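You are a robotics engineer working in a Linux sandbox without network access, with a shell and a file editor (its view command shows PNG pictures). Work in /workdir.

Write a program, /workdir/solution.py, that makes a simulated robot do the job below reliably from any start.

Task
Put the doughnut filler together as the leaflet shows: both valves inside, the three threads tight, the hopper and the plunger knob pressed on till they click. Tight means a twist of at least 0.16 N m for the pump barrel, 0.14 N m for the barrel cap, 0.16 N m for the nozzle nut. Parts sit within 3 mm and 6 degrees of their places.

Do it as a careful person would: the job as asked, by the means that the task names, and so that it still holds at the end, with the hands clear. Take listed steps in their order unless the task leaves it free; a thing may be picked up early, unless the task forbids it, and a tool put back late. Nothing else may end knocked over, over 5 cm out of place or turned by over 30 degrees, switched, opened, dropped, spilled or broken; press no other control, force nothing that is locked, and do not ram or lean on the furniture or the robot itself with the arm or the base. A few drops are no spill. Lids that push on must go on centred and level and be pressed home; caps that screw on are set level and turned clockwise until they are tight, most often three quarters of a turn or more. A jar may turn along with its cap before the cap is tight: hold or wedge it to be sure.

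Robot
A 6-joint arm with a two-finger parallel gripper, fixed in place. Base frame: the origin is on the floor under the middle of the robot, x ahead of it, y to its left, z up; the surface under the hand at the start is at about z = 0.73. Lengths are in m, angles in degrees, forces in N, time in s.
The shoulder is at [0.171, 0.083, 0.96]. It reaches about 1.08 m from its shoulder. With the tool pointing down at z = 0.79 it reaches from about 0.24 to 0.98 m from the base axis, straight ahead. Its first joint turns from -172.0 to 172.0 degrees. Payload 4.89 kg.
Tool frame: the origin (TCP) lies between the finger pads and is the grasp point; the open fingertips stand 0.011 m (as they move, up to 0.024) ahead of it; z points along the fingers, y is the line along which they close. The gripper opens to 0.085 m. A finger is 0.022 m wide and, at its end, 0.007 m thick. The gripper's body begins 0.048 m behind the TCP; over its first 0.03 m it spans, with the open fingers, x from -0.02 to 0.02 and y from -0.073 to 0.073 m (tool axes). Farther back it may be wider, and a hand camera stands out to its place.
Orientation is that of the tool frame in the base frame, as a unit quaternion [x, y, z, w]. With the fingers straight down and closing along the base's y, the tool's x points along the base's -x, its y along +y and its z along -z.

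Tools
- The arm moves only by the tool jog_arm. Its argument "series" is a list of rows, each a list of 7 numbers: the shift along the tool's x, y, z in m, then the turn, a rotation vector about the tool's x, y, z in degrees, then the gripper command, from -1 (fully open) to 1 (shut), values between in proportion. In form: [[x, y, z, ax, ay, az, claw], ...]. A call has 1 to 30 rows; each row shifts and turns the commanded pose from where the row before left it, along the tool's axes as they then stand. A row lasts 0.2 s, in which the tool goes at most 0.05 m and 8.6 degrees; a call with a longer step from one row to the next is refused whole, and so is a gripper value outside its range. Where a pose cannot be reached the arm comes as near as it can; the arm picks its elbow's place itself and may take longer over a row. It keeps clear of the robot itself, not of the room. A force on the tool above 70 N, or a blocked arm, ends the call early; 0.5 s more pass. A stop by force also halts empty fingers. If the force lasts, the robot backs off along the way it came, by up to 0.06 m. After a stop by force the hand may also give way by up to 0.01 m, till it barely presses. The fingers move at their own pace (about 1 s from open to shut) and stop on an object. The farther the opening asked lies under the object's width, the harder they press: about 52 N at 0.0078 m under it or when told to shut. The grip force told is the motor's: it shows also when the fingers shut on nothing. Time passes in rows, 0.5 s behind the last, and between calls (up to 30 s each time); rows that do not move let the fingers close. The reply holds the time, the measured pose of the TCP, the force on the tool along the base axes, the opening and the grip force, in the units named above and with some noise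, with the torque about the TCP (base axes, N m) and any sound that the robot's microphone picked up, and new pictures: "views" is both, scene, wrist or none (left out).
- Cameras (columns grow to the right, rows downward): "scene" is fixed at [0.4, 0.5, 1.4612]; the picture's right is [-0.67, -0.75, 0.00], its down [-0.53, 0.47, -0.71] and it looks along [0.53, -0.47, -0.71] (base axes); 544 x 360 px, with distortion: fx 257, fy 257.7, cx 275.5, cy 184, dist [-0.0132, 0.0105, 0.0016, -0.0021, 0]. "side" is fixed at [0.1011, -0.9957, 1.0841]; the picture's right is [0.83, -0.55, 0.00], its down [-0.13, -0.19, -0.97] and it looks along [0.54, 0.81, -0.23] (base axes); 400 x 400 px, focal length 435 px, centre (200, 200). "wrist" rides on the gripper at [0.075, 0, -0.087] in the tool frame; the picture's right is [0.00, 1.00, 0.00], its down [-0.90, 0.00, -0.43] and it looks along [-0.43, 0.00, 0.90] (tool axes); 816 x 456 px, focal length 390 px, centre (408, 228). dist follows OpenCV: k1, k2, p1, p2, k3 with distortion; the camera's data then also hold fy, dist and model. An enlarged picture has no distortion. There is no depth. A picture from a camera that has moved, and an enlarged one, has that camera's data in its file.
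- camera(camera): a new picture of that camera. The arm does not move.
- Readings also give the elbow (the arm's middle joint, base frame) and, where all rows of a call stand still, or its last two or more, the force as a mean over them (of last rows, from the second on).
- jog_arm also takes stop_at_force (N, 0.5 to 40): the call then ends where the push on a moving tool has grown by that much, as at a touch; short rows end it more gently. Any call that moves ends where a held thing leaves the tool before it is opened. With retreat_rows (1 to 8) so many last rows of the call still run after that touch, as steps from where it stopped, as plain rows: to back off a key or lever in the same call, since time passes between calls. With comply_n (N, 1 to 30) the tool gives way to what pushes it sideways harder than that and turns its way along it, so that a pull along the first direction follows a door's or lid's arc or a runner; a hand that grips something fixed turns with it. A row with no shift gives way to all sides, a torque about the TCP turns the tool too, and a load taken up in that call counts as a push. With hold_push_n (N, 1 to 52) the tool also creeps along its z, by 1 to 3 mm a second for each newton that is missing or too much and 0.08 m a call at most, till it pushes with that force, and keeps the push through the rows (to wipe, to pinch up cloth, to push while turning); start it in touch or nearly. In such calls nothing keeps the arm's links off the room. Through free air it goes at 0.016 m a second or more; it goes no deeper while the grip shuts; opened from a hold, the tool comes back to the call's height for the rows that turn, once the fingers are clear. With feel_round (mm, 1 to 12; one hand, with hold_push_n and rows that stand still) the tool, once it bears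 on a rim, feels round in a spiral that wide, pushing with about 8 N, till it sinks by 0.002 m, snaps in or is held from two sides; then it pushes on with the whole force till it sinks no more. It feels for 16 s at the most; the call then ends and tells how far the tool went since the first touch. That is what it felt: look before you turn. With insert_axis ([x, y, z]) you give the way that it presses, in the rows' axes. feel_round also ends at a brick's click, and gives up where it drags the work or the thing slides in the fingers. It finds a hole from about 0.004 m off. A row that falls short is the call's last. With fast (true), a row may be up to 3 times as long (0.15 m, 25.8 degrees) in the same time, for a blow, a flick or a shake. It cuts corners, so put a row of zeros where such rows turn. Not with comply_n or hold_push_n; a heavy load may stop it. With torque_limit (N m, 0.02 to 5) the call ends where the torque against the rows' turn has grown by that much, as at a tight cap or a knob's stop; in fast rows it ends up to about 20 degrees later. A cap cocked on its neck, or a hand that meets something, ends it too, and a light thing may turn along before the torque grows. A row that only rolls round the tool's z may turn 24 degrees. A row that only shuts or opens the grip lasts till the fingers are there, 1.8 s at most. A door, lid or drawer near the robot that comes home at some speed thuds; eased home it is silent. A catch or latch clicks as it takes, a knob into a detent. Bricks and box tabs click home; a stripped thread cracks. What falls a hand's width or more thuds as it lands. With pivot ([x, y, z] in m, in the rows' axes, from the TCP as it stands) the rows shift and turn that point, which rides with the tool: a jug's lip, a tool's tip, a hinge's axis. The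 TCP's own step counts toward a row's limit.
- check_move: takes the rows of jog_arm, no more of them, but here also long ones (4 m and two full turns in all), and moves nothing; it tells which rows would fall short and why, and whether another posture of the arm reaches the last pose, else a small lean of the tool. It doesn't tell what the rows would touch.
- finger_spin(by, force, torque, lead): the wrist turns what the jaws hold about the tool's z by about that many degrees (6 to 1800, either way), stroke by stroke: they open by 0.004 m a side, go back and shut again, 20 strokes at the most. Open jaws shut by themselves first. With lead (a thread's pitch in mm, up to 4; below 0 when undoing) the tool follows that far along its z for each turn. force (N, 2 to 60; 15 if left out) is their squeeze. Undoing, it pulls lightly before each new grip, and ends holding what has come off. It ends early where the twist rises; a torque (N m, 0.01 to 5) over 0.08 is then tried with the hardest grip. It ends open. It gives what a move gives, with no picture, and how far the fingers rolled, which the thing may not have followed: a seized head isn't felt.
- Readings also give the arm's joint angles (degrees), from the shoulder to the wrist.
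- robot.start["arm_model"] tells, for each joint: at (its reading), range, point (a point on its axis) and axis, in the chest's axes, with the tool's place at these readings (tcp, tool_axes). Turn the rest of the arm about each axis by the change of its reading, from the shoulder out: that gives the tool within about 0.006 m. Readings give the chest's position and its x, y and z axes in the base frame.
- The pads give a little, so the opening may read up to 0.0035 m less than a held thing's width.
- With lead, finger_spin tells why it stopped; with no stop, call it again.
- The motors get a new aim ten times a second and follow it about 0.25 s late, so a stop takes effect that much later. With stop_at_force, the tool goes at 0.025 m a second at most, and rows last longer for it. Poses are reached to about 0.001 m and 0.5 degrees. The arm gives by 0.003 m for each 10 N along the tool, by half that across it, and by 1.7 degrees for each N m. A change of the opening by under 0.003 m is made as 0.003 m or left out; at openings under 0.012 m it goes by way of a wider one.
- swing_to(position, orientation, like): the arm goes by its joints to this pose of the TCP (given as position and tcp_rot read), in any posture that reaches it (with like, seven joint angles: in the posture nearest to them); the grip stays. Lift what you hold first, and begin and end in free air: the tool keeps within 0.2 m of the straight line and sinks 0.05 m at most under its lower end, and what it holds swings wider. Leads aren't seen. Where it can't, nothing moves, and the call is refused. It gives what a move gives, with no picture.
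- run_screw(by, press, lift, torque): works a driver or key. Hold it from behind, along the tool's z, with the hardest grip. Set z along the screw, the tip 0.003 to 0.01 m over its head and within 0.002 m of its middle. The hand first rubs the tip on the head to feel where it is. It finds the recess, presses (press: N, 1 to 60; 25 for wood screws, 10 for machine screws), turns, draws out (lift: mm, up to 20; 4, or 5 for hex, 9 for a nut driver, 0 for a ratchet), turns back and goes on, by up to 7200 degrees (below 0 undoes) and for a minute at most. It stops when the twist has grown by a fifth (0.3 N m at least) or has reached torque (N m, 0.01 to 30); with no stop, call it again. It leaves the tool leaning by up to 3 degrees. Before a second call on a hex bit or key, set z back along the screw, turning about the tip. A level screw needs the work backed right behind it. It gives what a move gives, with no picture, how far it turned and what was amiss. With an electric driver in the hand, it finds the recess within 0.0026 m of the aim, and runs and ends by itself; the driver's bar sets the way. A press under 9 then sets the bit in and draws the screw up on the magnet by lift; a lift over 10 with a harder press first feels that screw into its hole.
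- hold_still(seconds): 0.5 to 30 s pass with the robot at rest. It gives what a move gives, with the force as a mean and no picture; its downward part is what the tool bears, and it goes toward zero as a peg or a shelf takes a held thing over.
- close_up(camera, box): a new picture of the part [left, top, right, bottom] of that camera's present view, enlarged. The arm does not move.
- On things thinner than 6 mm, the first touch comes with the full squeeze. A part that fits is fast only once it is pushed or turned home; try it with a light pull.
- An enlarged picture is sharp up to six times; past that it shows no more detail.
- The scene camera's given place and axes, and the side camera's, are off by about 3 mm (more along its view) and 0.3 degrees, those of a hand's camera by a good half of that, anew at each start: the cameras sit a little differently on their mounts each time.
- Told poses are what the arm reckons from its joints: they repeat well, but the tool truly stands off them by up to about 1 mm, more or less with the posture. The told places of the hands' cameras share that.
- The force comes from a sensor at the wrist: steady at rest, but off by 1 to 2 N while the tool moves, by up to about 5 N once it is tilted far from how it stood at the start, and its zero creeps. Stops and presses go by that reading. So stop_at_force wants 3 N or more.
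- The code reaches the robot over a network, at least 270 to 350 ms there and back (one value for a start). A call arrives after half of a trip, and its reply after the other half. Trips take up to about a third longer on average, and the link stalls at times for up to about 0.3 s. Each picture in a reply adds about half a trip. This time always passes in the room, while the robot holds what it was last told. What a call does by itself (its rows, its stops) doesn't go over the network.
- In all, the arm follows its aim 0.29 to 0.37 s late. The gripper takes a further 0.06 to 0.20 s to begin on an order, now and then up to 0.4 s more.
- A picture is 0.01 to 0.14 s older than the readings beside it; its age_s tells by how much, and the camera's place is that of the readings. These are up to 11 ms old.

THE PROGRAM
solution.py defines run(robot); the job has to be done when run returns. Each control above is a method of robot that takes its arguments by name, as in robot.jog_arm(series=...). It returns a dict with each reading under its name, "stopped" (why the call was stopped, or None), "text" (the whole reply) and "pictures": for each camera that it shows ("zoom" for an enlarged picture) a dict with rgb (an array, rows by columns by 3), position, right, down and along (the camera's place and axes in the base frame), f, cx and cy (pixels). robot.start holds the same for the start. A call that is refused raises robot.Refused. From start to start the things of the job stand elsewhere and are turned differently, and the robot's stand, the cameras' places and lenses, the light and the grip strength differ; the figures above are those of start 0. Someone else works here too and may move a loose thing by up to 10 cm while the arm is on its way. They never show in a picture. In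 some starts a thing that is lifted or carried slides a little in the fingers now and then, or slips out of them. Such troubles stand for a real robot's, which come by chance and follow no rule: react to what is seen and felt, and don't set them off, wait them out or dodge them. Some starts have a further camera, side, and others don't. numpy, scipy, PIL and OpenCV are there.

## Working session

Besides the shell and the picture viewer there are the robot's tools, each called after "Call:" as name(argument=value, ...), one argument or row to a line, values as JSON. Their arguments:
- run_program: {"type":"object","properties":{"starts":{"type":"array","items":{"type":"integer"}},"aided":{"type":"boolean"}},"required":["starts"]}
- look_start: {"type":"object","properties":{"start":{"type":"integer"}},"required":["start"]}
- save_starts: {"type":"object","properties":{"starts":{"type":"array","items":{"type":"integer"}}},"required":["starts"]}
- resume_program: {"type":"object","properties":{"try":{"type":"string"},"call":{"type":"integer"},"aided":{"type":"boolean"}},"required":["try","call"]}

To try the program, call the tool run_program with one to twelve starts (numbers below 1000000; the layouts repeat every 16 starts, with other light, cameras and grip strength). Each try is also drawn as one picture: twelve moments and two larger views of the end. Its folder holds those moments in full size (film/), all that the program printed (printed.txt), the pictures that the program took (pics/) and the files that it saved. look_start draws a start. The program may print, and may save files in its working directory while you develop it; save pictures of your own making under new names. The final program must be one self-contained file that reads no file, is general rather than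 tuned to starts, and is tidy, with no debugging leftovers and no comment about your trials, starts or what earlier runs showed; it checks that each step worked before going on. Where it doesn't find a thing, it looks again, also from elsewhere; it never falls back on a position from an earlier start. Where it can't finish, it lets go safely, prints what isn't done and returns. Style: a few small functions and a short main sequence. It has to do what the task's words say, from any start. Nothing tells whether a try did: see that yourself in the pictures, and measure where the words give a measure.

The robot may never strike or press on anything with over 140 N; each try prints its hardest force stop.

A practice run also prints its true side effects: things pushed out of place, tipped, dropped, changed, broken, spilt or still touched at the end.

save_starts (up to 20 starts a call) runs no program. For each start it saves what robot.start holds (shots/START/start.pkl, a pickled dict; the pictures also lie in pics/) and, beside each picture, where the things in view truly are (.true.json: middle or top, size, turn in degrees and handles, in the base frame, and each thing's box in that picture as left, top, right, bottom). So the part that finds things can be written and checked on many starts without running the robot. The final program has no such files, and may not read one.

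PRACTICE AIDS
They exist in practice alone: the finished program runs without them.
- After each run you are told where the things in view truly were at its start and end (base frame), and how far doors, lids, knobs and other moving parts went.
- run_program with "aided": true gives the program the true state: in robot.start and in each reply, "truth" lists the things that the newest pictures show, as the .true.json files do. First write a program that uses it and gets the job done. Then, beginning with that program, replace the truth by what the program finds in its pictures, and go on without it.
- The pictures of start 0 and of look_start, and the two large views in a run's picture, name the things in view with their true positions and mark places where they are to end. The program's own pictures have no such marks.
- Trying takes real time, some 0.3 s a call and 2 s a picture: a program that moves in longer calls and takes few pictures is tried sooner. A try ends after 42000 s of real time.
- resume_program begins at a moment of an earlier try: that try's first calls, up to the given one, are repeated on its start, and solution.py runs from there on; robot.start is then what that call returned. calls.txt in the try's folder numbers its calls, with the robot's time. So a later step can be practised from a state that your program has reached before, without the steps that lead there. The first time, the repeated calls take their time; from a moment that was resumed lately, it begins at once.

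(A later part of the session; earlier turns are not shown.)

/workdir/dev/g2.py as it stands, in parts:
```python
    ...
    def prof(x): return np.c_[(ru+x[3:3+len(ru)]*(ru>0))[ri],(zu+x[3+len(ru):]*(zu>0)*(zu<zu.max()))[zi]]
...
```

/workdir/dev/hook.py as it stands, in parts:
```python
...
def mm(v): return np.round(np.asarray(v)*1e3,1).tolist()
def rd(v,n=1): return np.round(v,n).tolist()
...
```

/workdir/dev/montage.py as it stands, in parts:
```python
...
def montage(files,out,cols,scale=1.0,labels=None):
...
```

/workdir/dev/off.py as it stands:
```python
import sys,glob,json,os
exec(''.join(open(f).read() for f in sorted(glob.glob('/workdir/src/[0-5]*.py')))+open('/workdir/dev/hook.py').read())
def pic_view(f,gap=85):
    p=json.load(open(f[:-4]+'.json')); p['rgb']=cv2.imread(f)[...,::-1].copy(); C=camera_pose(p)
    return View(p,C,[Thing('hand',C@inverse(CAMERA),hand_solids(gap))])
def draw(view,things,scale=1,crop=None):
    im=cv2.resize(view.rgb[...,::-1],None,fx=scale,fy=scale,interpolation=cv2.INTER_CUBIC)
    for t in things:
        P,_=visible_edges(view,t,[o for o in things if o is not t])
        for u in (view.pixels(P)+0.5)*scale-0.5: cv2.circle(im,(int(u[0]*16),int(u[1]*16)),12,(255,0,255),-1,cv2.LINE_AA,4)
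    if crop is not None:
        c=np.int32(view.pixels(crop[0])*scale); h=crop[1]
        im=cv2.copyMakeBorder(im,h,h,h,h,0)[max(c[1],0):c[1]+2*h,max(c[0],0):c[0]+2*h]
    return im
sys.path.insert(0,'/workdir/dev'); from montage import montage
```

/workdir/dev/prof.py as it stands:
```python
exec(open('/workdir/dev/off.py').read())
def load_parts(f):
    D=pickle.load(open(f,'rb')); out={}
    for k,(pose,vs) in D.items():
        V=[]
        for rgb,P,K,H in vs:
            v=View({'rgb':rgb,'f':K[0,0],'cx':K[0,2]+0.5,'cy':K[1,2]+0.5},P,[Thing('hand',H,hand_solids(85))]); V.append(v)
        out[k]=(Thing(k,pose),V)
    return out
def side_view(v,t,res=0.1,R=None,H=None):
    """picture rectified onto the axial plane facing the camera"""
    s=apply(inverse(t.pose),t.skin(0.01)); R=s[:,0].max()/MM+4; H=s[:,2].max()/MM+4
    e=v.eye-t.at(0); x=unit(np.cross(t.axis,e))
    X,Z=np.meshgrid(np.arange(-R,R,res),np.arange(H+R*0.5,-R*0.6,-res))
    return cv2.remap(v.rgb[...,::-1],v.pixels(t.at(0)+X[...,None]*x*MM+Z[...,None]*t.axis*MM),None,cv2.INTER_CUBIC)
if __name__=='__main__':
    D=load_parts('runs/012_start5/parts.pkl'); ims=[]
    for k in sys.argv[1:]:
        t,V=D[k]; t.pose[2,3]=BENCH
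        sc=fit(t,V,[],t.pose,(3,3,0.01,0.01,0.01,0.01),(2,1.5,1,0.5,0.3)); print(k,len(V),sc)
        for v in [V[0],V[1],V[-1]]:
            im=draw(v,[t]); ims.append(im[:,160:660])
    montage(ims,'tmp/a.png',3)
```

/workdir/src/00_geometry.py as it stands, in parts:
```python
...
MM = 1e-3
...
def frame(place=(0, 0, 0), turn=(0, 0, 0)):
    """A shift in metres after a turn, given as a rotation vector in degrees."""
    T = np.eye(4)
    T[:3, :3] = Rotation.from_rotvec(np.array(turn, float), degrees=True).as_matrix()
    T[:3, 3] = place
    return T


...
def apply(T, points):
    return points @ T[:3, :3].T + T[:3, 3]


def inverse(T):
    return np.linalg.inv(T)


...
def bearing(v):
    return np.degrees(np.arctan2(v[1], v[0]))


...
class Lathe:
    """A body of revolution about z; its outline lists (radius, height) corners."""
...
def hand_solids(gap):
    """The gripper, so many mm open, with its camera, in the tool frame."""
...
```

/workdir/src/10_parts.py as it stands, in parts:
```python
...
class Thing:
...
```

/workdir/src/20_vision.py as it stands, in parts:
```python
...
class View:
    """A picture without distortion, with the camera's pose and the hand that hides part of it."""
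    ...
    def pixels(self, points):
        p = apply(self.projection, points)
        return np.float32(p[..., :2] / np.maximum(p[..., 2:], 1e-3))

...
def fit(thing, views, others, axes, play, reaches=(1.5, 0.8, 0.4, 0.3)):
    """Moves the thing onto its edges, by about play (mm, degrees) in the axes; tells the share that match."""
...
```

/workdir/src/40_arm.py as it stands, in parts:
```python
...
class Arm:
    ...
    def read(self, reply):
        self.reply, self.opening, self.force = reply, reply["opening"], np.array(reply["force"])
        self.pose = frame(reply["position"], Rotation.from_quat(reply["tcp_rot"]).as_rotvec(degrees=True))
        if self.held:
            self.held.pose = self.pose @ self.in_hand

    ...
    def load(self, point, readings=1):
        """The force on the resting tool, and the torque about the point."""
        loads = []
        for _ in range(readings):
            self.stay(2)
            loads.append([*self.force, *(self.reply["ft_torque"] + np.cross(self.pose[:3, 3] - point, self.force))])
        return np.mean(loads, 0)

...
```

```bash
cd /workdir && sed -n 60,215p runs/016_start2/log.txt | cut -c1-170; cat dev/montage.py
```

```text
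   fit#18 base check 0.72 moved [-0.2, 0.3, -0.0] 0.0 tilt 0.1
   fit#19 valve check 0.69 moved [-0.5, -0.3, 3.6] 3.8 tilt 3.8
CHECK valve 3.6 t463 z126.5 F[-0.9, 0.0, 0.1] w85.1/0
   fit#20 nozzle grasp 0.63 moved [0.1, 1.3, 0.0] 0.0 tilt 0.0
   fit#21 nozzle fit_held 0.64 moved [1.6, 0.3, 0.0] 0.0 tilt 0.0
 grasp nozzle t487 z70.8 F[-0.5, 0.0, 0.1] w7.7/51 inhand [-0.5, 0.6, 70.8] lean 0.0
   fit#22 nozzle fit_held 0.62 moved [-0.2, 0.3, 0.0] 0.0 tilt 0.0
   fit#23 nozzle fit_held 0.66 moved [0.6, -0.0, 0.0] 0.0 tilt 0.3
   fit#24 nozzle fit_held 0.63 moved [0.2, 0.3, 1.8] 0.5 tilt 0.6
   fit#24 base insert 0.73 moved [0.2, -0.3, -0.0] 0.0 tilt 0.1
    ~ t507 z125.8 F[-0.8, -0.2, 0.3] w7.7/51 stopped in row 18: F
 lower gap 1.5 t507 z125.8 F[-0.8, -0.2, 0.3] w7.7/51
   fit#24 base check 0.64 moved [-0.3, -0.0, -0.1] 0.0 tilt 0.1
   fit#25 nozzle check 0.63 moved [-0.8, -0.7, 0.3] 0.6 tilt 0.6
CHECK nozzle 0.3 t527 z189.8 F[-1.1, -0.4, -0.3] w84.7/0
   fit#26 nut grasp 0.86 moved [0.6, 0.4, 0.0] 0.0 tilt 0.0
   fit#27 nut fit_held 0.84 moved [0.6, 0.3, 0.0] 0.0 tilt 0.0
 grasp nut t552 z28.0 F[-0.2, -0.2, -0.3] w41.6/51 inhand [-8.0, 0.5, 27.7] lean 30.0
   fit#28 nut fit_held 0.83 moved [0.3, 0.5, 0.0] 0.0 tilt 0.0
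   fit#29 nut fit_held 0.82 moved [0.6, 0.1, 0.0] 0.0 tilt 0.0
   fit#29 base insert 0.68 moved [0.2, 0.6, -0.0] 0.0 tilt 0.1
   fit#30 nozzle insert 0.53 moved [0.1, -0.3, 0.0] 0.1 tilt 0.6
    ~ t576 z95.1 F[-1.9, 0.2, -0.7] w41.6/51 stopped in row 12: F
 lower gap 20.8 t576 z95.1 F[-1.9, 0.2, -0.7] w41.6/51
   fit#31 nut fit_held 0.83 moved [0.1, -0.2, 0.0] 0.0 tilt 0.0
   fit#31 base insert 0.62 moved [0.0, -0.2, -0.0] 0.0 tilt 0.1
   fit#32 nozzle insert 0.56 moved [1.1, -0.5, -0.0] 0.1 tilt 0.5
    ~ t596 z94.9 F[-2.0, 0.5, -0.8] w41.6/50 stopped in row 12: F
 lower gap 20.6 t596 z94.9 F[-2.0, 0.5, -0.8] w41.6/50
    ~ t603 z77.2 F[-2.4, 0.3, 1.4] w41.6/51 mf: [-3.51, 1.51, 6.12] | the tool went since the first touch: [-0.0011, 0.0016, -0.0057] | stopped in row 12: it sank and bea
 push 10 {'feel_round': 3} t603 z77.2 F[-2.4, 0.3, 1.4] w41.6/51 mean force: [-3.51, 1.51, 6.12] | the tool went since the first touch: [-0.0011, 0.0016, -0.0057] | stopp
    turn 30.0 yaw 89.8 z77.1 F[0.1, -0.8, 0.1] T[-0.05, 0.23, -0.02]
    turn 30.0 yaw 59.7 z76.9 F[1.2, 0.3, -0.2] T[-0.1, 0.44, -0.03]
    turn 30.0 yaw 29.5 z76.9 F[5.4, -1.6, -1.4] T[-0.07, 0.7, -0.01]
    turn 30.0 yaw -0.4 z76.5 F[1.4, -3.2, -1.6] T[0.08, 0.65, 0.02]
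    turn 30.0 yaw 89.5 z76.4 F[3.6, -0.4, -0.5] T[-0.05, 0.17, 0.0]
    turn 30.0 yaw 59.8 z76.0 F[0.4, -1.1, -0.7] T[0.09, 0.18, -0.08]
    turn 30.0 yaw 29.4 z75.8 F[5.1, -1.0, -0.8] T[0.07, 0.51, -0.06]
    turn 30.0 yaw -0.5 z75.5 F[2.2, -0.5, -0.9] T[0.16, 0.47, 0.04]
    turn 30.0 yaw 89.9 z76.0 F[0.3, -0.7, -0.5] T[-0.0, 0.08, -0.03]
    turn 30.0 yaw 59.7 z75.9 F[4.1, -0.4, -0.8] T[0.0, 0.31, -0.03]
    turn 30.0 yaw 29.7 z75.9 F[5.0, -3.0, -0.8] T[0.1, 0.41, 0.0]
    turn 30.0 yaw -0.1 z75.5 F[1.3, -3.6, -0.6] T[0.12, 0.4, 0.07]
    turn 30.0 yaw 90.1 z74.7 F[0.2, -0.0, -0.2] T[0.04, 0.04, -0.08]
    turn 30.0 yaw 59.9 z74.8 F[4.1, -2.5, -0.8] T[0.03, 0.26, -0.05]
    turn 30.0 yaw 30.1 z74.6 F[1.0, -0.5, -0.5] T[0.12, 0.29, -0.07]
    turn 30.0 yaw -0.3 z74.5 F[5.0, -3.2, -0.1] T[0.06, 0.57, 0.02]
    turn 30.0 yaw 89.6 z74.0 F[0.0, -1.0, -0.0] T[0.05, 0.02, -0.08]
    turn 30.0 yaw 59.6 z73.9 F[3.9, -2.8, -0.2] T[0.05, 0.2, -0.07]
    turn 30.0 yaw 30.0 z73.8 F[0.9, -1.4, -0.5] T[0.02, 0.29, -0.06]
    turn 30.0 yaw -0.3 z73.6 F[1.2, -4.4, -1.1] T[0.08, 0.13, -0.01]
    turn 30.0 yaw 89.6 z74.4 F[1.2, -2.9, -0.1] T[-0.04, 0.1, -0.01]
    turn 30.0 yaw 59.4 z74.3 F[1.0, 0.1, 0.0] T[-0.1, 0.27, -0.04]
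    turn 30.0 yaw 29.7 z74.2 F[2.0, -2.9, -0.5] T[-0.06, 0.34, 0.01]
    ~ t925 z74.2 F[-0.3, -0.1, 0.7] w40.9/49 stopped in row 6: the torque grew by the amount asked; the commanded pose is now the measured one
    turn 30.0 yaw 15.5 z74.2 F[2.2, 0.5, 0.2] T[0.06, 0.37, -0.22]
    turn 0.7 yaw 15.7 z74.7 F[0.3, -0.3, 0.1] T[0.04, -0.01, 0.25]
    turn 0.7 yaw 14.8 z74.7 F[0.2, -0.3, -0.0] T[0.02, -0.0, 0.25]
    turn 0.7 yaw 14.2 z74.7 F[0.1, -0.4, -0.0] T[0.05, -0.0, 0.25]
    turn 0.7 yaw 13.7 z74.7 F[0.1, -0.1, -0.0] T[-0.01, -0.0, 0.27]
    turn 0.7 yaw 12.6 z74.7 F[-0.1, 0.3, 0.1] T[-0.09, -0.03, 0.29]
    turn 0.7 yaw 12.1 z74.7 F[0.0, 0.2, 0.0] T[-0.06, -0.04, 0.29]
    turn 0.7 yaw 11.6 z74.7 F[0.2, 0.1, 0.2] T[-0.07, -0.01, 0.28]
    turn 0.7 yaw 10.6 z74.6 F[0.2, -0.2, -0.1] T[-0.01, 0.02, 0.31]
 tighten True
   fit#32 base check 0.68 moved [0.1, 0.1, -0.0] 0.0 tilt 0.1
   fit#33 nut check 0.76 moved [0.1, -0.3, 1.1] 0.8 tilt 0.9
CHECK nut 1.1 t1021 z122.9 F[-1.1, -0.2, -0.2] w84.7/0
   fit#34 barrel grasp 0.52 moved [0.1, 0.3, 0.1] 0.9 tilt 89.4
   fit#35 barrel fit_held 0.56 moved [-0.1, -0.5, 0.0] 0.0 tilt 89.4
 grasp barrel t1046 z28.7 F[-0.3, -0.7, -0.3] w38.1/44 inhand [39.0, 0.1, 46.1] lean 40.0
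   fit#36 barrel fit_held 0.57 moved [0.3, 0.2, 0.0] 0.0 tilt 89.3
   fit#37 barrel fit_held 0.44 moved [0.9, -0.3, 0.0] 0.0 tilt 0.3
   fit#38 barrel fit_held 0.51 moved [-0.4, 2.3, 0.9] 6.1 tilt 6.4
    ~ t1069 z60.3 F[-1.0, -0.9, 0.9] w38.1/44 stopped in row 6: F
 lower gap 2.5 t1069 z60.3 F[-1.0, -0.9, 0.9] w38.1/44
   fit#39 barrel fetch 0.54 moved [0.6, -1.6, -0.0] 0.0 tilt 0.0
   fit#40 barrel grasp 0.61 moved [0.1, 0.2, -0.0] 0.0 tilt 0.0
   fit#41 barrel fit_held 0.59 moved [0.8, -0.1, -0.0] 0.0 tilt 0.0
 grasp barrel t1107 z79.6 F[-1.0, -0.4, 0.4] w38.1/41 inhand [-0.7, 0.1, 79.6] lean 0.0
   fit#42 barrel fit_held 0.62 moved [0.2, 0.2, -0.0] 0.0 tilt 0.1
   fit#43 barrel fit_held 0.63 moved [0.5, 0.0, -0.0] 0.0 tilt 0.0
   fit#43 base insert 0.68 moved [-0.2, -0.2, -0.0] 0.0 tilt 0.1
    ~ t1128 z119.5 F[-0.8, -0.5, 0.4] w38.1/42 stopped in row 11: F
 lower gap -0.2 t1128 z119.5 F[-0.8, -0.5, 0.4] w38.1/42
    turn 30.0 yaw 89.9 z119.5 F[0.5, -1.1, 1.0] T[0.17, 0.1, -0.02]
    turn 30.0 yaw 60.0 z119.4 F[1.0, -0.5, 1.5] T[0.08, 0.24, -0.02]
    turn 30.0 yaw 29.9 z119.3 F[0.0, -0.0, 1.5] T[-0.01, 0.08, -0.01]
    turn 30.0 yaw 0.2 z119.3 F[0.2, 0.2, 1.3] T[-0.06, 0.04, -0.0]
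    turn 30.0 yaw 90.2 z119.8 F[0.0, 1.1, 0.2] T[-0.12, 0.01, 0.0]
    turn 30.0 yaw 60.0 z119.7 F[0.1, 0.3, 0.1] T[-0.08, 0.01, 0.01]
    turn 30.0 yaw 29.9 z119.6 F[-0.2, -0.1, 0.2] T[0.01, -0.04, 0.0]
    turn 30.0 yaw 0.3 z119.5 F[0.1, -0.4, 0.2] T[0.02, -0.02, -0.0]
    turn 30.0 yaw 89.9 z119.6 F[0.2, 1.0, 0.3] T[-0.11, -0.0, -0.01]
    turn 30.0 yaw 59.9 z119.5 F[0.9, 0.5, 0.8] T[-0.06, 0.14, -0.0]
    turn 30.0 yaw 29.9 z119.5 F[0.5, 0.1, 0.3] T[-0.03, 0.12, 0.01]
    turn 30.0 yaw -0.0 z119.5 F[-0.1, 0.3, 0.5] T[-0.11, 0.01, 0.02]
    turn 30.0 yaw 90.0 z119.5 F[0.5, 0.3, 0.2] T[-0.09, 0.1, -0.0]
    turn 30.0 yaw 59.7 z119.5 F[0.9, -0.1, 0.5] T[-0.07, 0.11, 0.01]
    turn 30.0 yaw 29.8 z120.0 F[0.2, 0.2, 0.6] T[-0.09, 0.08, -0.01]
    turn 30.0 yaw 0.2 z119.4 F[0.8, -0.3, 0.3] T[-0.01, 0.09, 0.0]
    turn 30.0 yaw 90.2 z119.9 F[-0.1, -0.5, 0.3] T[0.03, -0.05, 0.01]
    turn 30.0 yaw 60.2 z119.7 F[-0.4, -0.1, 0.4] T[-0.02, -0.08, 0.02]
    turn 30.0 yaw 30.1 z119.7 F[0.2, -0.4, 0.6] T[0.02, -0.03, 0.03]
    turn 30.0 yaw 0.5 z119.6 F[0.3, -0.2, -0.1] T[0.01, 0.04, 0.02]
    turn 30.0 yaw 90.3 z119.5 F[-0.1, 0.0, -0.1] T[-0.01, -0.04, 0.0]
    turn 30.0 yaw 60.0 z119.5 F[0.3, -0.3, -0.5] T[0.07, -0.04, 0.01]
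    turn 30.0 yaw 30.2 z119.6 F[-0.1, -0.3, -0.1] T[0.04, -0.12, 0.01]
    turn 30.0 yaw 0.0 z119.6 F[0.4, -0.6, 0.2] T[0.13, -0.02, 0.0]
    turn 30.0 yaw 89.9 z118.5 F[0.6, 0.6, -0.4] T[-0.14, 0.04, 0.01]
    turn 30.0 yaw 59.8 z118.3 F[0.6, 0.1, -0.5] T[-0.1, 0.07, 0.02]
    turn 30.0 yaw 30.0 z118.3 F[0.5, -0.3, -0.0] T[-0.03, 0.06, 0.0]
    turn 30.0 yaw -0.0 z118.4 F[1.3, -0.0, 0.1] T[0.02, -0.06, -0.02]
    turn 30.0 yaw 90.3 z119.5 F[0.3, -0.5, 0.3] T[-0.04, 0.02, 0.0]
    turn 30.0 yaw 59.9 z119.5 F[-0.2, -0.5, -0.1] T[0.01, -0.01, 0.02]
    turn 30.0 yaw 30.3 z119.5 F[0.3, 0.2, -0.2] T[-0.01, 0.05, 0.01]
    turn 30.0 yaw -0.0 z119.4 F[-0.2, 0.0, 0.1] T[-0.05, 0.0, 0.01]
    turn 30.0 yaw 90.3 z119.1 F[-0.4, 0.2, -0.4] T[-0.07, -0.05, 0.0]
    turn 30.0 yaw 60.2 z119.2 F[-0.8, -0.7, 0.1] T[0.09, -0.05, -0.0]
    turn 30.0 yaw 30.1 z119.1 F[-0.2, -0.3, -0.2] T[0.07, -0.06, 0.01]
    turn 30.0 yaw 0.1 z119.1 F[0.4, -0.6, -0.1] T[0.1, 0.05, 0.01]
    turn 30.0 yaw 89.8 z120.2 F[1.0, 0.1, 2.8] T[0.03, -0.0, -0.01]
    turn 30.0 yaw 59.8 z120.2 F[0.2, -0.8, 0.1] T[0.09, -0.01, -0.0]
    turn 30.0 yaw 29.9 z120.2 F[-0.3, -0.5, 0.5] T[0.08, 0.01, -0.01]
    turn 30.0 yaw 0.1 z120.2 F[2.6, -0.6, 0.3] T[0.16, 0.07, -0.01]
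    turn 30.0 yaw 90.3 z120.2 F[0.0, 0.2, 0.3] T[-0.04, -0.06, -0.02]
    turn 30.0 yaw 60.3 z120.0 F[0.4, -0.6, 0.1] T[0.08, -0.04, -0.01]
    turn 30.0 yaw 30.4 z120.3 F[-0.3, -0.4, 0.3] T[0.02, -0.08, -0.02]
    turn 30.0 yaw 0.2 z120.3 F[-0.0, 0.4, 0.1] T[-0.05, -0.02, -0.01]
    turn 30.0 yaw 90.5 z120.4 F[-0.2, -0.4, 0.1] T[-0.07, -0.09, 0.03]
    turn 30.0 yaw 60.3 z120.3 F[-0.1, 0.4, -0.1] T[-0.0, -0.1, 0.01]
    turn 30.0 yaw 30.3 z120.3 F[0.6, 0.1, -0.1] T[-0.05, 0.03, -0.0]
    turn 30.0 yaw 0.3 z120.2 F[-0.1, -0.2, -0.1] T[0.01, -0.07, 0.01]
    turn 30.0 yaw 90.3 z119.9 F[0.4, 0.8, 0.1] T[-0.04, 0.08, 0.02]
    turn 30.0 yaw 60.1 z119.9 F[0.4, -0.4, 0.1] T[-0.05, 0.05, 0.01]
    turn 30.0 yaw 30.2 z119.9 F[0.4, -0.2, -0.1] T[0.0, 0.02, 0.01]
    turn 30.0 yaw 0.2 z119.9 F[0.4, -0.4, 0.1] T[0.07, 0.06, 0.01]
    turn 30.0 yaw 90.3 z121.1 F[0.5, -1.0, -0.1] T[0.11, 0.09, 0.0]
    turn 30.0 yaw 60.2 z120.8 F[-0.2, -1.1, -0.3] T[0.06, -0.05, -0.0]
    turn 30.0 yaw 30.4 z120.8 F[0.4, -0.4, -0.4] T[0.06, 0.04, 0.02]
    turn 30.0 yaw 0.2 z121.0 F[1.0, -2.6, 0.0] T[0.1, 0.06, 0.01]
    turn 30.0 yaw 89.7 z120.8 F[0.5, 0.7, 0.1] T[-0.09, 0.04, -0.01]
    turn 30.0 yaw 59.9 z121.0 F[-0.6, -0.2, 0.1] T[0.02, -0.09, -0.01]
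    turn 30.0 yaw 29.7 z120.7 F[-0.6, 0.3, -0.4] T[-0.09, -0.05, -0.01]
    turn 30.0 yaw -0.2 z120.6 F[0.2, -0.2, -0.0] T[-0.02, 0.03, -0.0]
    turn 30.0 yaw 90.1 z121.1 F[0.7, -0.2, 0.2] T[0.11, 0.04, 0.0]
    turn 30.0 yaw 59.9 z121.1 F[-0.4, -0.6, 0.5] T[0.09, -0.08, -0.0]
    turn 30.0 yaw 29.9 z121.1 F[0.2, -0.5, 0.2] T[0.08, 0.04, -0.01]
    turn 30.0 yaw -0.2 z121.2 F[-0.4, -0.3, 0.4] T[0.08, -0.08, 0.0]
  !! screw the barrel does not get tight
   fit#44 barrel fit_held 0.63 moved [2.1, -1.0, 0.0] 0.0 tilt 0.2
   fit#45 barrel fit_held 0.66 moved [1.9, -0.5, 0.6] 0.2 tilt 0.3
    ~ t1915 z81.4 F[-0.5, 0.1, -2.1] w38.1/52 stopped in row 8: F
 lower gap -0.8 t1915 z81.4 F[-0.5, 0.1, -2.1] w38.1/52
  find barrel 0.49 ([423.1, -237.6, 767.5], 0.0) 4
  find barrel 0.48 ([422.9, -237.4, 767.5], 0.0) 3
import sys,cv2,numpy as np
def montage(files,out,cols,scale=1.0,labels=None):
    ims=[cv2.imread(f) if isinstance(f,str) else f for f in files]
    ims=[cv2.resize(i,None,fx=scale,fy=scale,interpolation=cv2.INTER_AREA if scale<1 else cv2.INTER_CUBIC) for i in ims]
    h=max(i.shape[0] for i in ims);w=max(i.shape[1] for i in ims)
    rows=(len(ims)+cols-1)//cols
    M=np.zeros((rows*h,cols*w,3),np.uint8)
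    for k,i in enumerate(ims):
        y,x=k//cols*h,k%cols*w
        M[y:y+i.shape[0],x:x+i.shape[1]]=i
        if labels: cv2.putText(M,str(labels[k]),(x+4,y+16),0,0.5,(0,255,255),1)
    cv2.imwrite(out,M)
if __name__=='__main__':
    montage(sys.argv[4:],sys.argv[1],int(sys.argv[2]),float(sys.argv[3]),[f.split('/')[-1][:-4] for f in sys.argv[4:]])
```

```bash
cd /workdir && python dev/montage.py tmp/a.jpg 2 1.0 runs/016_start2/o034_barrel_grasp.jpg runs/016_start2/o037_barrel_fit_held.jpg runs/016_start2/o039_barrel_fetch.jpg runs/016_start2/o043_barrel_fit_held.jpg runs/016_start2/o044_barrel_fit_held.jpg runs/016_start2/o046_barrel_grasp.jpg
```

```text
(no output)
```

View /workdir/tmp/a.jpg

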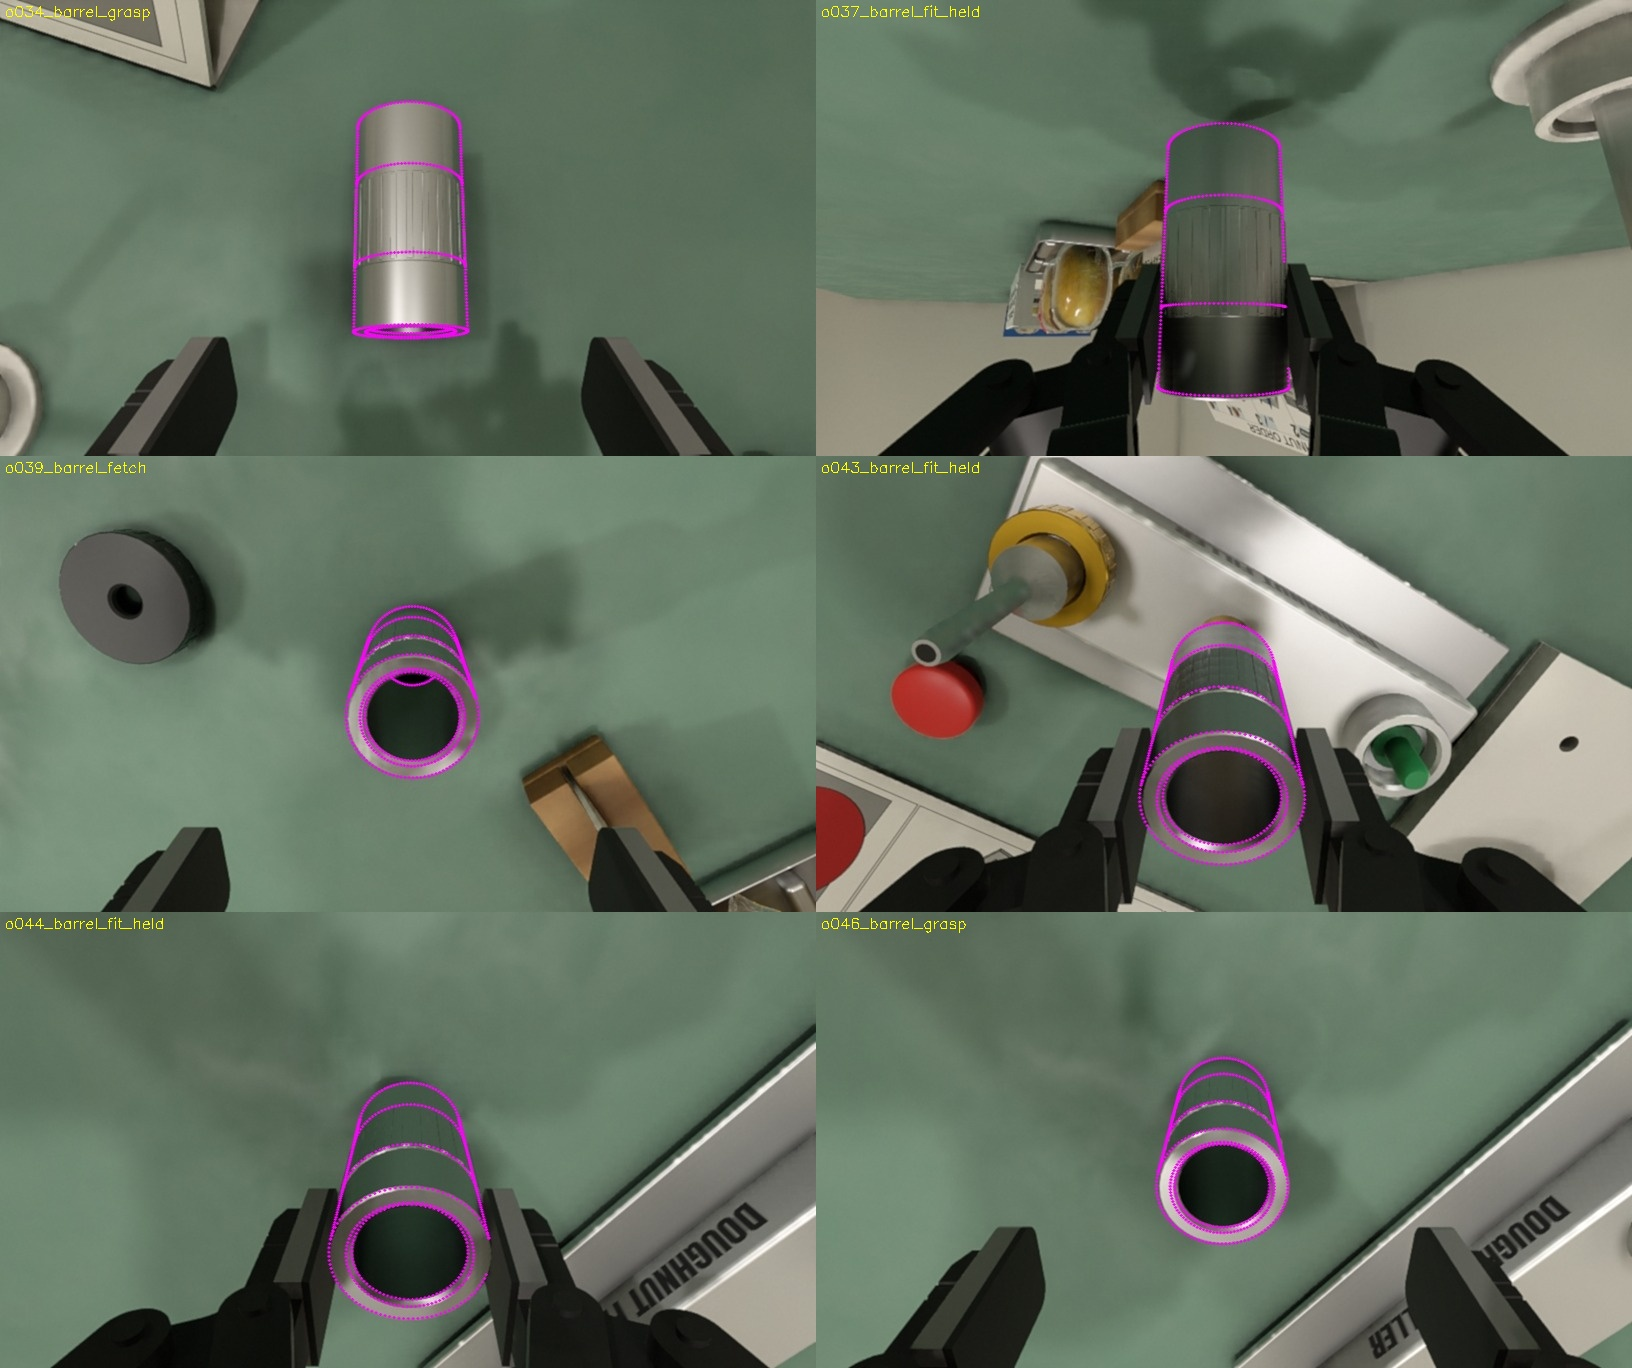

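```bash
cd /workdir && ls tmp | head -80; python - <<'E'
import json,glob
for s in range(16):
    for f in sorted(glob.glob(f'shots/{s}/pics/*scene*.true.json')):
        T=json.load(open(f))
        T=T if isinstance(T,list) else T.get('things',T)
        for x in T:
            if 'pump barrel' in str(x.get('name')): print(s,x)
E
```

```text
a.jpg
a.png
b.png
b1.png
b2.png
b3.png
h36.png
h38.png
h47.png
h48.png
h49.png
h50.png
h52.png
h54.png
h55.png
h57.png
h58.png
h60.png
h63.png
known32.pkl
known33.pkl
known36.pkl
known37.pkl
known38.pkl
known39.pkl
known40.pkl
known41.pkl
known42.pkl
known45.pkl
known46.pkl
known47.pkl
known48.pkl
known49.pkl
known50.pkl
known52.pkl
known54.pkl
known55.pkl
known57.pkl
known58.pkl
known60.pkl
known63.pkl
m_scene.png
m_wrist.png
s1.txt
s2.txt
v32_4.png
v32_5.png
v32_8.png
v32_9.png
0 {'name': 'pump barrel', 'centre': [0.371, -0.397, 0.749], 'size': [0.038, 0.038, 0.075], 'yaw': -177.0, 'tilt': 90, 'foot_top_z': [0.73, 0.768], 'box': [454, 199, 483, 220]}
1 {'name': 'pump barrel', 'centre': [0.491, -0.275, 0.749], 'size': [0.038, 0.038, 0.075], 'yaw': -53.0, 'tilt': 90, 'foot_top_z': [0.73, 0.768], 'box': [260, 167, 278, 186]}
2 {'name': 'pump barrel', 'centre': [0.712, -0.604, 0.749], 'size': [0.038, 0.038, 0.075], 'yaw': 18.0, 'tilt': 90, 'foot_top_z': [0.73, 0.768], 'box': [362, 248, 390, 264]}
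3 {'name': 'pump barrel', 'centre': [0.508, -0.421, 0.749], 'size': [0.038, 0.038, 0.075], 'yaw': 149.0, 'tilt': 90, 'foot_top_z': [0.73, 0.768], 'box': [379, 169, 396, 185]}
4 {'name': 'pump barrel', 'centre': [0.447, -0.058, 0.749], 'size': [0.038, 0.038, 0.075], 'yaw': 100.0, 'tilt': 90, 'foot_top_z': [0.73, 0.768], 'box': [195, 209, 218, 225]}
5 {'name': 'pump barrel', 'centre': [0.453, -0.191, 0.749], 'size': [0.038, 0.038, 0.075], 'yaw': 135.0, 'tilt': 90, 'foot_top_z': [0.73, 0.768], 'box': [331, 194, 352, 217]}
6 {'name': 'pump barrel', 'centre': [0.578, 0.022, 0.749], 'size': [0.038, 0.038, 0.075], 'yaw': -8.0, 'tilt': 90, 'foot_top_z': [0.73, 0.768], 'box': [387, 186, 416, 216]}
7 {'name': 'pump barrel', 'centre': [0.415, 0.089, 0.749], 'size': [0.038, 0.038, 0.075], 'yaw': 30.0, 'tilt': 90, 'foot_top_z': [0.73, 0.768], 'box': [280, 171, 303, 185]}
8 {'name': 'pump barrel', 'centre': [0.644, -0.461, 0.749], 'size': [0.038, 0.038, 0.075], 'yaw': -36.0, 'tilt': 90, 'foot_top_z': [0.73, 0.768], 'box': [338, 171, 361, 186]}
9 {'name': 'pump barrel', 'centre': [0.425, -0.473, 0.749], 'size': [0.038, 0.038, 0.075], 'yaw': -156.0, 'tilt': 90, 'foot_top_z': [0.73, 0.768], 'box': [223, 168, 237, 178]}
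10 {'name': 'pump barrel', 'centre': [0.691, -0.228, 0.749], 'size': [0.038, 0.038, 0.075], 'yaw': 143.0, 'tilt': 90, 'foot_top_z': [0.73, 0.768], 'box': [284, 227, 310, 243]}
11 {'name': 'pump barrel', 'centre': [0.55, -0.506, 0.749], 'size': [0.038, 0.038, 0.075], 'yaw': -171.0, 'tilt': 90, 'foot_top_z': [0.73, 0.768], 'box': [394, 243, 412, 256]}
12 {'name': 'pump barrel', 'centre': [0.897, -0.42, 0.749], 'size': [0.038, 0.038, 0.075], 'yaw': -166.0, 'tilt': 90, 'foot_top_z': [0.73, 0.768], 'box': [291, 105, 300, 115]}
13 {'name': 'pump barrel', 'centre': [0.69, -0.228, 0.749], 'size': [0.038, 0.038, 0.075], 'yaw': -78.0, 'tilt': 90, 'foot_top_z': [0.73, 0.768], 'box': [310, 117, 323, 136]}
14 {'name': 'pump barrel', 'centre': [0.552, -0.332, 0.749], 'size': [0.038, 0.038, 0.075], 'yaw': -43.0, 'tilt': 90, 'foot_top_z': [0.73, 0.768], 'box': [311, 130, 326, 147]}
15 {'name': 'pump barrel', 'centre': [0.979, 0.185, 0.749], 'size': [0.038, 0.038, 0.075], 'yaw': -127.0, 'tilt': 90, 'foot_top_z': [0.724, 0.774], 'box': [258, 151, 271, 158]}
```

```bash
cd /workdir && cat dev/prof2.py; head -30 runs/016_start2/calls.txt; grep -n "" runs/016_start2/printed.txt | head -20
```

```text
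exec(open('/workdir/dev/prof.py').read().split("if __name__")[0])
def refine(t,V,others=(),free_pose=False,dz=0.0005):
    O=t.solids[0].outline/MM; n=len(O); top=O[:,1].max()
    # tie equal neighbours
    idx=-np.ones((n,2),int); k=0
    for c in range(2):
        for i in range(n):
            if O[i,c]==0 or (c==1 and O[i,c]==top): continue
            if i and O[i,c]==O[i-1,c]: idx[i,c]=idx[i-1,c]
            else: idx[i,c]=k; k+=1
    for v in V: v.pose=frame(v.hand[0].axis*dz)@v.pose
    N=k+6+3*len(V); tot=np.zeros(N); prior=np.r_[np.ones(k)*0.7*MM,[3*MM,3*MM,1e-6,1e-3,1e-3,1e-3] if not free_pose else [3*MM]*3+[2]*3,np.ones(3*len(V))*0.12*MM]
    for reach in (1.2,0.8,0.5,0.4,0.3,0.25,0.2,0.2):
        R=[]
        for vi,v in enumerate(V):
            p,nr,g,w=edge_gaps(v,t,list(others),reach*MM)
            L=apply(inverse(t.pose),p); nl=nr@t.pose[:3,:3]; rz=np.c_[np.hypot(L[:,0],L[:,1]),L[:,2]]/MM
            A,B=O,np.roll(O,-1,0); u=np.clip(((rz[:,None]-A)*(B-A)).sum(-1)/((B-A)**2).sum(-1),0,1)
            d=np.linalg.norm(A+u[...,None]*(B-A)-rz[:,None],axis=-1); s=d.argmin(1); u=u[np.arange(len(s)),s]
            comp=np.c_[(unit(L[:,:2])*nl[:,:2]).sum(1),nl[:,2]]; J=np.zeros((len(p),N+1))
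            for c in range(2):
                np.add.at(J,(np.arange(len(p)),idx[s,c]),comp[:,c]*(1-u)); np.add.at(J,(np.arange(len(p)),idx[(s+1)%n,c]),comp[:,c]*u)
            J=J[:,:N]; J[:,k:k+6]=motion_rows(p,nr,t.pose); J[:,k+6+3*vi:k+9+3*vi]=-nr
            R.append(np.c_[J,g,w])
        R=np.vstack(R); ch=robust_solve(R[:,:N],R[:,N],R[:,N+1]/10,reach*MM/2,prior,tot); tot+=ch
        O=O+np.r_[ch[:k],0][idx]/MM; t.solids=[Lathe(O)]; t.pose=moved(t.pose,t.pose,ch[k:k+6])
        for vi,v in enumerate(V): v.pose=frame(ch[k+6+3*vi:k+9+3*vi])@v.pose
    print(f'"{t.kind}": [Lathe({[tuple(rd(o,1)) for o in O]})],'.replace('.0,',',').replace('.0)',')'),' shifts',mm(np.abs(tot[k+6:]).max()))
if __name__=='__main__':
    D=load_parts('runs/012_start5/parts.pkl'); ims=[]
    for k,(t,V) in D.items():
        t.pose[2,3]=BENCH+0.004*(k=='piston'); oth=[Thing('holder',raised(t.pose,-0.004))] if k=='piston' else []
        fit(t,V,oth,t.pose,(3,3,0.001,0.001,0.001,0.01),(2,1.5,1,0.5)); refine(t,V,oth)
        if k in sys.argv[1:]:
            for v in [V[0],V[1],V[-1]]: ims.append(draw(v,[t]+oth)[:,160:660])
    montage(ims,'tmp/a.png',6,0.66)
1 3.0 s jog_arm
2 4.3 s jog_arm
3 4.7 s camera
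4 8.7 s jog_arm
5 9.8 s jog_arm
6 10.2 s camera
7 14.2 s jog_arm
8 15.4 s jog_arm
9 15.7 s camera
10 19.8 s jog_arm
11 21.0 s jog_arm
12 21.3 s camera
13 25.3 s jog_arm
14 26.5 s jog_arm
15 26.8 s camera
16 31.3 s jog_arm
17 32.6 s jog_arm
18 32.9 s camera
19 36.4 s jog_arm
20 37.6 s jog_arm
21 38.0 s camera
22 41.2 s jog_arm
23 42.4 s jog_arm
24 42.8 s camera
25 46.1 s jog_arm
26 47.3 s jog_arm
27 47.6 s camera
28 50.8 s jog_arm
29 52.0 s jog_arm
30 52.4 s camera
1:valve: the valve is not where it was; trying again
2:barrel: the barrel does not get tight; trying again
3:barrel: the barrel does not get tight; trying again
4:barrel: the barrel does not get tight; trying again
5:barrel: the barrel does not get tight; trying again
6:barrel: the barrel does not get tight; trying again
7:barrel: the barrel does not get tight; trying again
8:Stopped: the barrel could not be fitted. Not done: barrel, piston, cap, spring, knob, hopper, lid
```

```bash
cd /workdir && cat > dev/t_bar.py <<'E'
exec(open('/workdir/dev/off.py').read())
V=pickle.load(open('runs/016_start2/views.pkl','rb'))
for i,(k,who,pose,vs) in enumerate(V[:14]): print(i,k,who,rd(pose[:3,2],2),rd(bearing(pose[:3,2])),mm(pose[:3,3]),len(vs))
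E
python dev/t_bar.py; ls runs | head -40; cat dev/prof.py | head -30; ls shots/2/pics start0/pics
```

```text
0 barrel grasp [-0.95, -0.31, 0.01] -162.2 [748.7, -592.5, 748.0] 1
1 barrel fit_held [-0.95, -0.31, 0.01] -162.2 [748.5, -593.0, 748.0] 1
2 barrel fit_held [-0.95, -0.31, 0.01] -162.2 [749.0, -593.2, 777.4] 1
3 barrel fit_held [-0.0, -0.01, 1.0] -94.1 [525.6, -550.0, 750.4] 1
4 barrel fit_held [0.04, -0.1, 0.99] -66.7 [524.2, -547.4, 751.3] 1
5 barrel fetch [-0.0, 0.0, 1.0] 107.1 [524.5, -551.1, 730.0] 2
6 barrel grasp [-0.0, 0.0, 1.0] 103.6 [524.7, -550.9, 730.0] 1
7 barrel fit_held [0.0, 0.0, 1.0] 73.8 [525.5, -551.0, 730.0] 1
8 barrel fit_held [0.0, 0.0, 1.0] 59.4 [525.6, -551.1, 759.7] 1
9 barrel fit_held [0.0, -0.0, 1.0] -11.0 [579.4, -240.2, 800.9] 1
10 barrel fit_held [-0.0, -0.0, 1.0] -169.5 [425.6, -238.6, 749.0] 1
11 barrel fit_held [-0.0, -0.0, 1.0] -130.7 [425.4, -238.1, 749.6] 1
12 barrel grasp [-0.0, 0.0, 1.0] 113.4 [422.8, -237.3, 730.0] 1
13 barrel fit_held [-0.0, -0.0, 1.0] -119.7 [423.5, -237.4, 730.0] 1
002_start0
003_start13
004_start14
005_start5
006_start0
006_start17
006_start18
006_start19
007_start32
007_start33
007_start36
007_start37
007_start38
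007_start39
007_start40
007_start41
007_start42
007_start45
007_start46
007_start47
008_start0
009_start0
010_start0
010_start5
011_start0
012_start0
012_start5
013_start0
014_start2
015_start48
015_start49
015_start50
015_start52
015_start54
015_start55
015_start57
015_start58
015_start60
015_start63
016_start2
exec(open('/workdir/dev/off.py').read())
def load_parts(f):
    D=pickle.load(open(f,'rb')); out={}
    for k,(pose,vs) in D.items():
        V=[]
        for rgb,P,K,H in vs:
            v=View({'rgb':rgb,'f':K[0,0],'cx':K[0,2]+0.5,'cy':K[1,2]+0.5},P,[Thing('hand',H,hand_solids(85))]); V.append(v)
        out[k]=(Thing(k,pose),V)
    return out
def side_view(v,t,res=0.1,R=None,H=None):
    """picture rectified onto the axial plane facing the camera"""
    s=apply(inverse(t.pose),t.skin(0.01)); R=s[:,0].max()/MM+4; H=s[:,2].max()/MM+4
    e=v.eye-t.at(0); x=unit(np.cross(t.axis,e))
    X,Z=np.meshgrid(np.arange(-R,R,res),np.arange(H+R*0.5,-R*0.6,-res))
    return cv2.remap(v.rgb[...,::-1],v.pixels(t.at(0)+X[...,None]*x*MM+Z[...,None]*t.axis*MM),None,cv2.INTER_CUBIC)
if __name__=='__main__':
    D=load_parts('runs/012_start5/parts.pkl'); ims=[]
    for k in sys.argv[1:]:
        t,V=D[k]; t.pose[2,3]=BENCH
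        sc=fit(t,V,[],t.pose,(3,3,0.01,0.01,0.01,0.01),(2,1.5,1,0.5,0.3)); print(k,len(V),sc)
        for v in [V[0],V[1],V[-1]]:
            im=draw(v,[t]); ims.append(im[:,160:660])
    montage(ims,'tmp/a.png',3)
shots/2/pics:
000_scene.json
000_scene.png
000_scene.true.json
000_side.json
000_side.png
000_side.true.json
000_wrist.json
000_wrist.png
000_wrist.true.json

start0/pics:
000_scene.json
000_scene.png
000_side.json
000_side.png
000_wrist.json
000_wrist.png
```

```bash
cd /workdir && cat > dev/t_bar.py <<'E'
exec(open('/workdir/dev/prof.py').read().split("if __name__")[0])
D=pickle.load(open('runs/016_start2/views.pkl','rb'))
def mk(rec):
    k,who,pose,vs=rec
    return Thing(k,pose),[View({'rgb':rgb,'f':K[0,0],'cx':K[0,2]+0.5,'cy':K[1,2]+0.5},P,[Thing('hand',H,hand_solids(85))]) for rgb,K,P,H in vs]
ims=[]
for i in (0,1,3):
    t,V=mk(D[i]); ims.append(cv2.resize(V[0].rgb[60:400,300:520,::-1],None,fx=2.5,fy=2.5,interpolation=cv2.INTER_CUBIC))
montage(ims,'tmp/a.jpg',3)
E
python dev/t_bar.py
```

```text
(no output)
```

View /workdir/tmp/a.jpg

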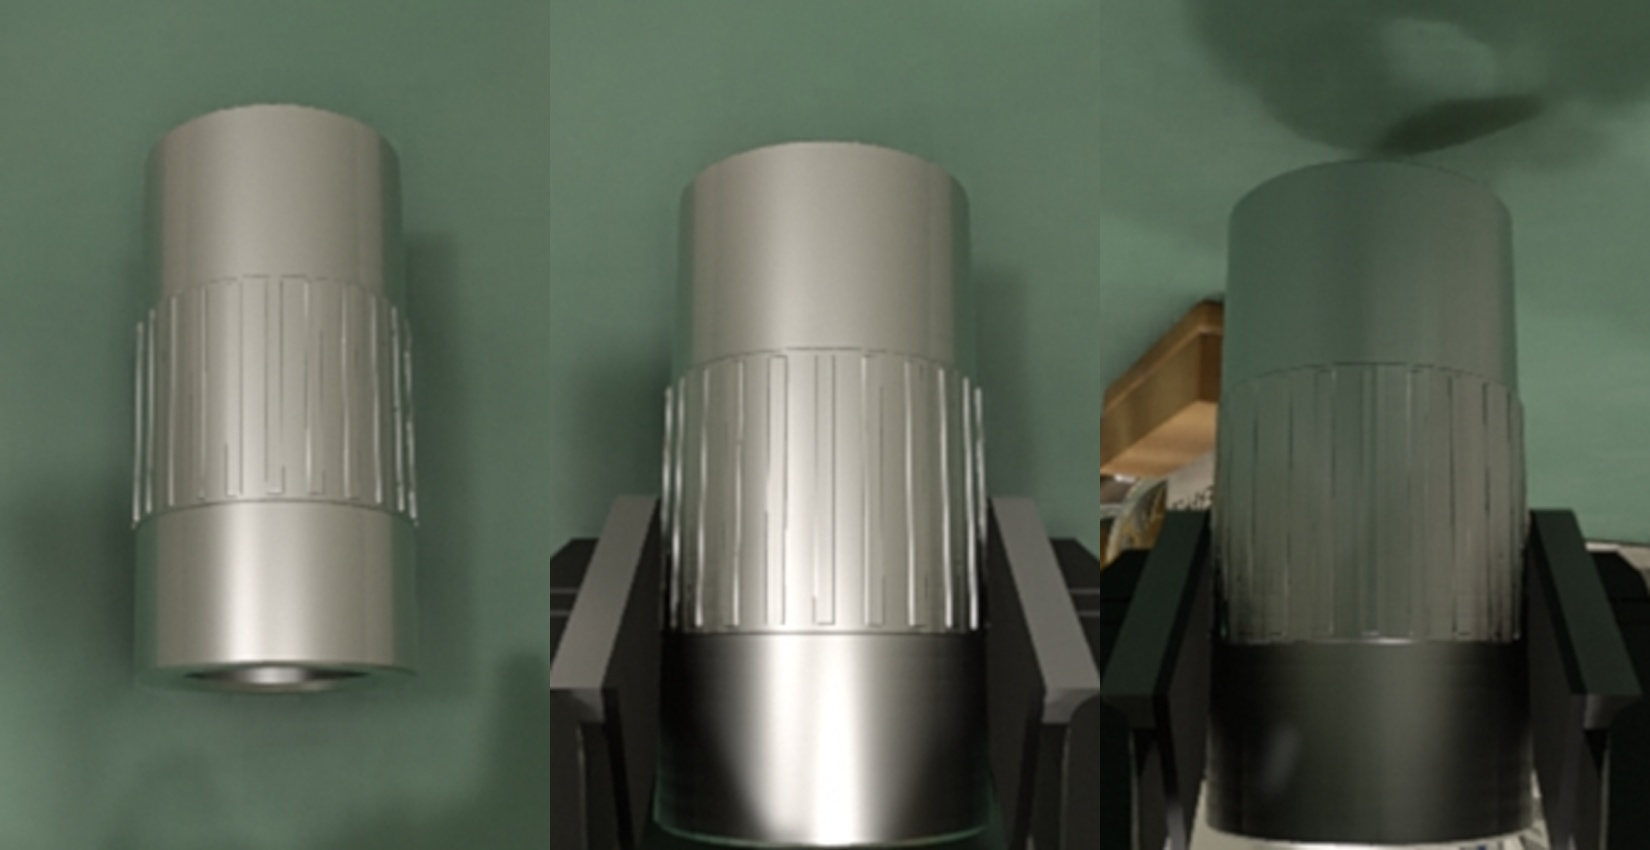

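```bash
cd /workdir && cat > dev/t_bar.py <<'E'
exec(open('/workdir/dev/prof.py').read().split("if __name__")[0])
D=pickle.load(open('runs/016_start2/views.pkl','rb'))
def mk(rec):
    k,who,pose,vs=rec
    return Thing(k,pose),[View({'rgb':rgb,'f':K[0,0],'cx':K[0,2]+0.5,'cy':K[1,2]+0.5},P,[Thing('hand',H,hand_solids(85))]) for rgb,K,P,H in vs]
ims=[]
for i in (0,1,2,3):
    t,V=mk(D[i]); v=V[0]
    t.solids=[Lathe([(15, 0), (19, 0), (19, 75), (15, 75), (13.8, 73.8), (13.8, 1.2)])]
    print(fit(t,V,[],frame(t.middle),(1,1,1,1,1,1),(1,.5,.3)))
    e=apply(inverse(t.pose),v.eye); a0=np.arctan2(e[1],e[0])
    A,Z=np.meshgrid(a0+np.radians(np.arange(-70,70,.5)),np.arange(-3,78,.1))
    P=apply(t.pose,np.dstack([19*np.cos(A),19*np.sin(A),Z])*MM)
    im=cv2.remap(v.rgb[...,::-1],v.pixels(P),None,cv2.INTER_CUBIC)
    g=np.float32(im).mean(2)[:,60:-60].mean(1); d=np.abs(g-cv2.GaussianBlur(g[:,None],(0,0),6)[:,0])
    pk=[k for k in range(3,len(d)-3) if d[k]==d[k-3:k+4].max() and d[k]>1]
    print([(rd(Z[k,0]),rd(float(d[k]))) for k in pk])
    for z in range(0,76,5): cv2.putText(im,f'-{z}',(0,(z+3)*10+4),0,0.4,(0,255,255))
    ims.append(im)
montage(ims,'tmp/a.jpg',4)
E
python dev/t_bar.py
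```

```text
0.6112215513474568
[(-0.4, 8.2), (0.4, 8.2), (24.3, 1.6), (25.0, 4.5), (25.8, 1.3), (53.9, 2.8), (54.5, 4.4), (55.1, 16.2), (55.7, 6.7), (74.6, 20.4), (75.4, 17.5), (76.3, 5.5), (77.3, 6.9)]
0.7484351091826167
[(-0.4, 11.3), (0.3, 11.0), (24.1, 3.9), (24.7, 10.5), (26.0, 1.3), (53.6, 3.3), (54.3, 10.9), (54.8, 28.8), (55.4, 7.3), (74.5, 23.4), (75.3, 24.8)]
0.7478399192898749
[(-0.4, 9.7), (0.4, 9.6), (24.1, 3.8), (24.7, 9.6), (25.9, 1.6), (53.5, 3.3), (54.2, 12.1), (54.7, 26.5), (55.3, 7.5), (74.5, 16.8), (75.2, 17.8)]
0.7231530601052367
[(-0.5, 3.1), (0.2, 3.4), (24.5, 2.6), (25.1, 6.7), (26.2, 1.0), (55.3, 8.4), (55.9, 6.4), (74.7, 41.5), (75.3, 51.9), (76.1, 4.9)]
```

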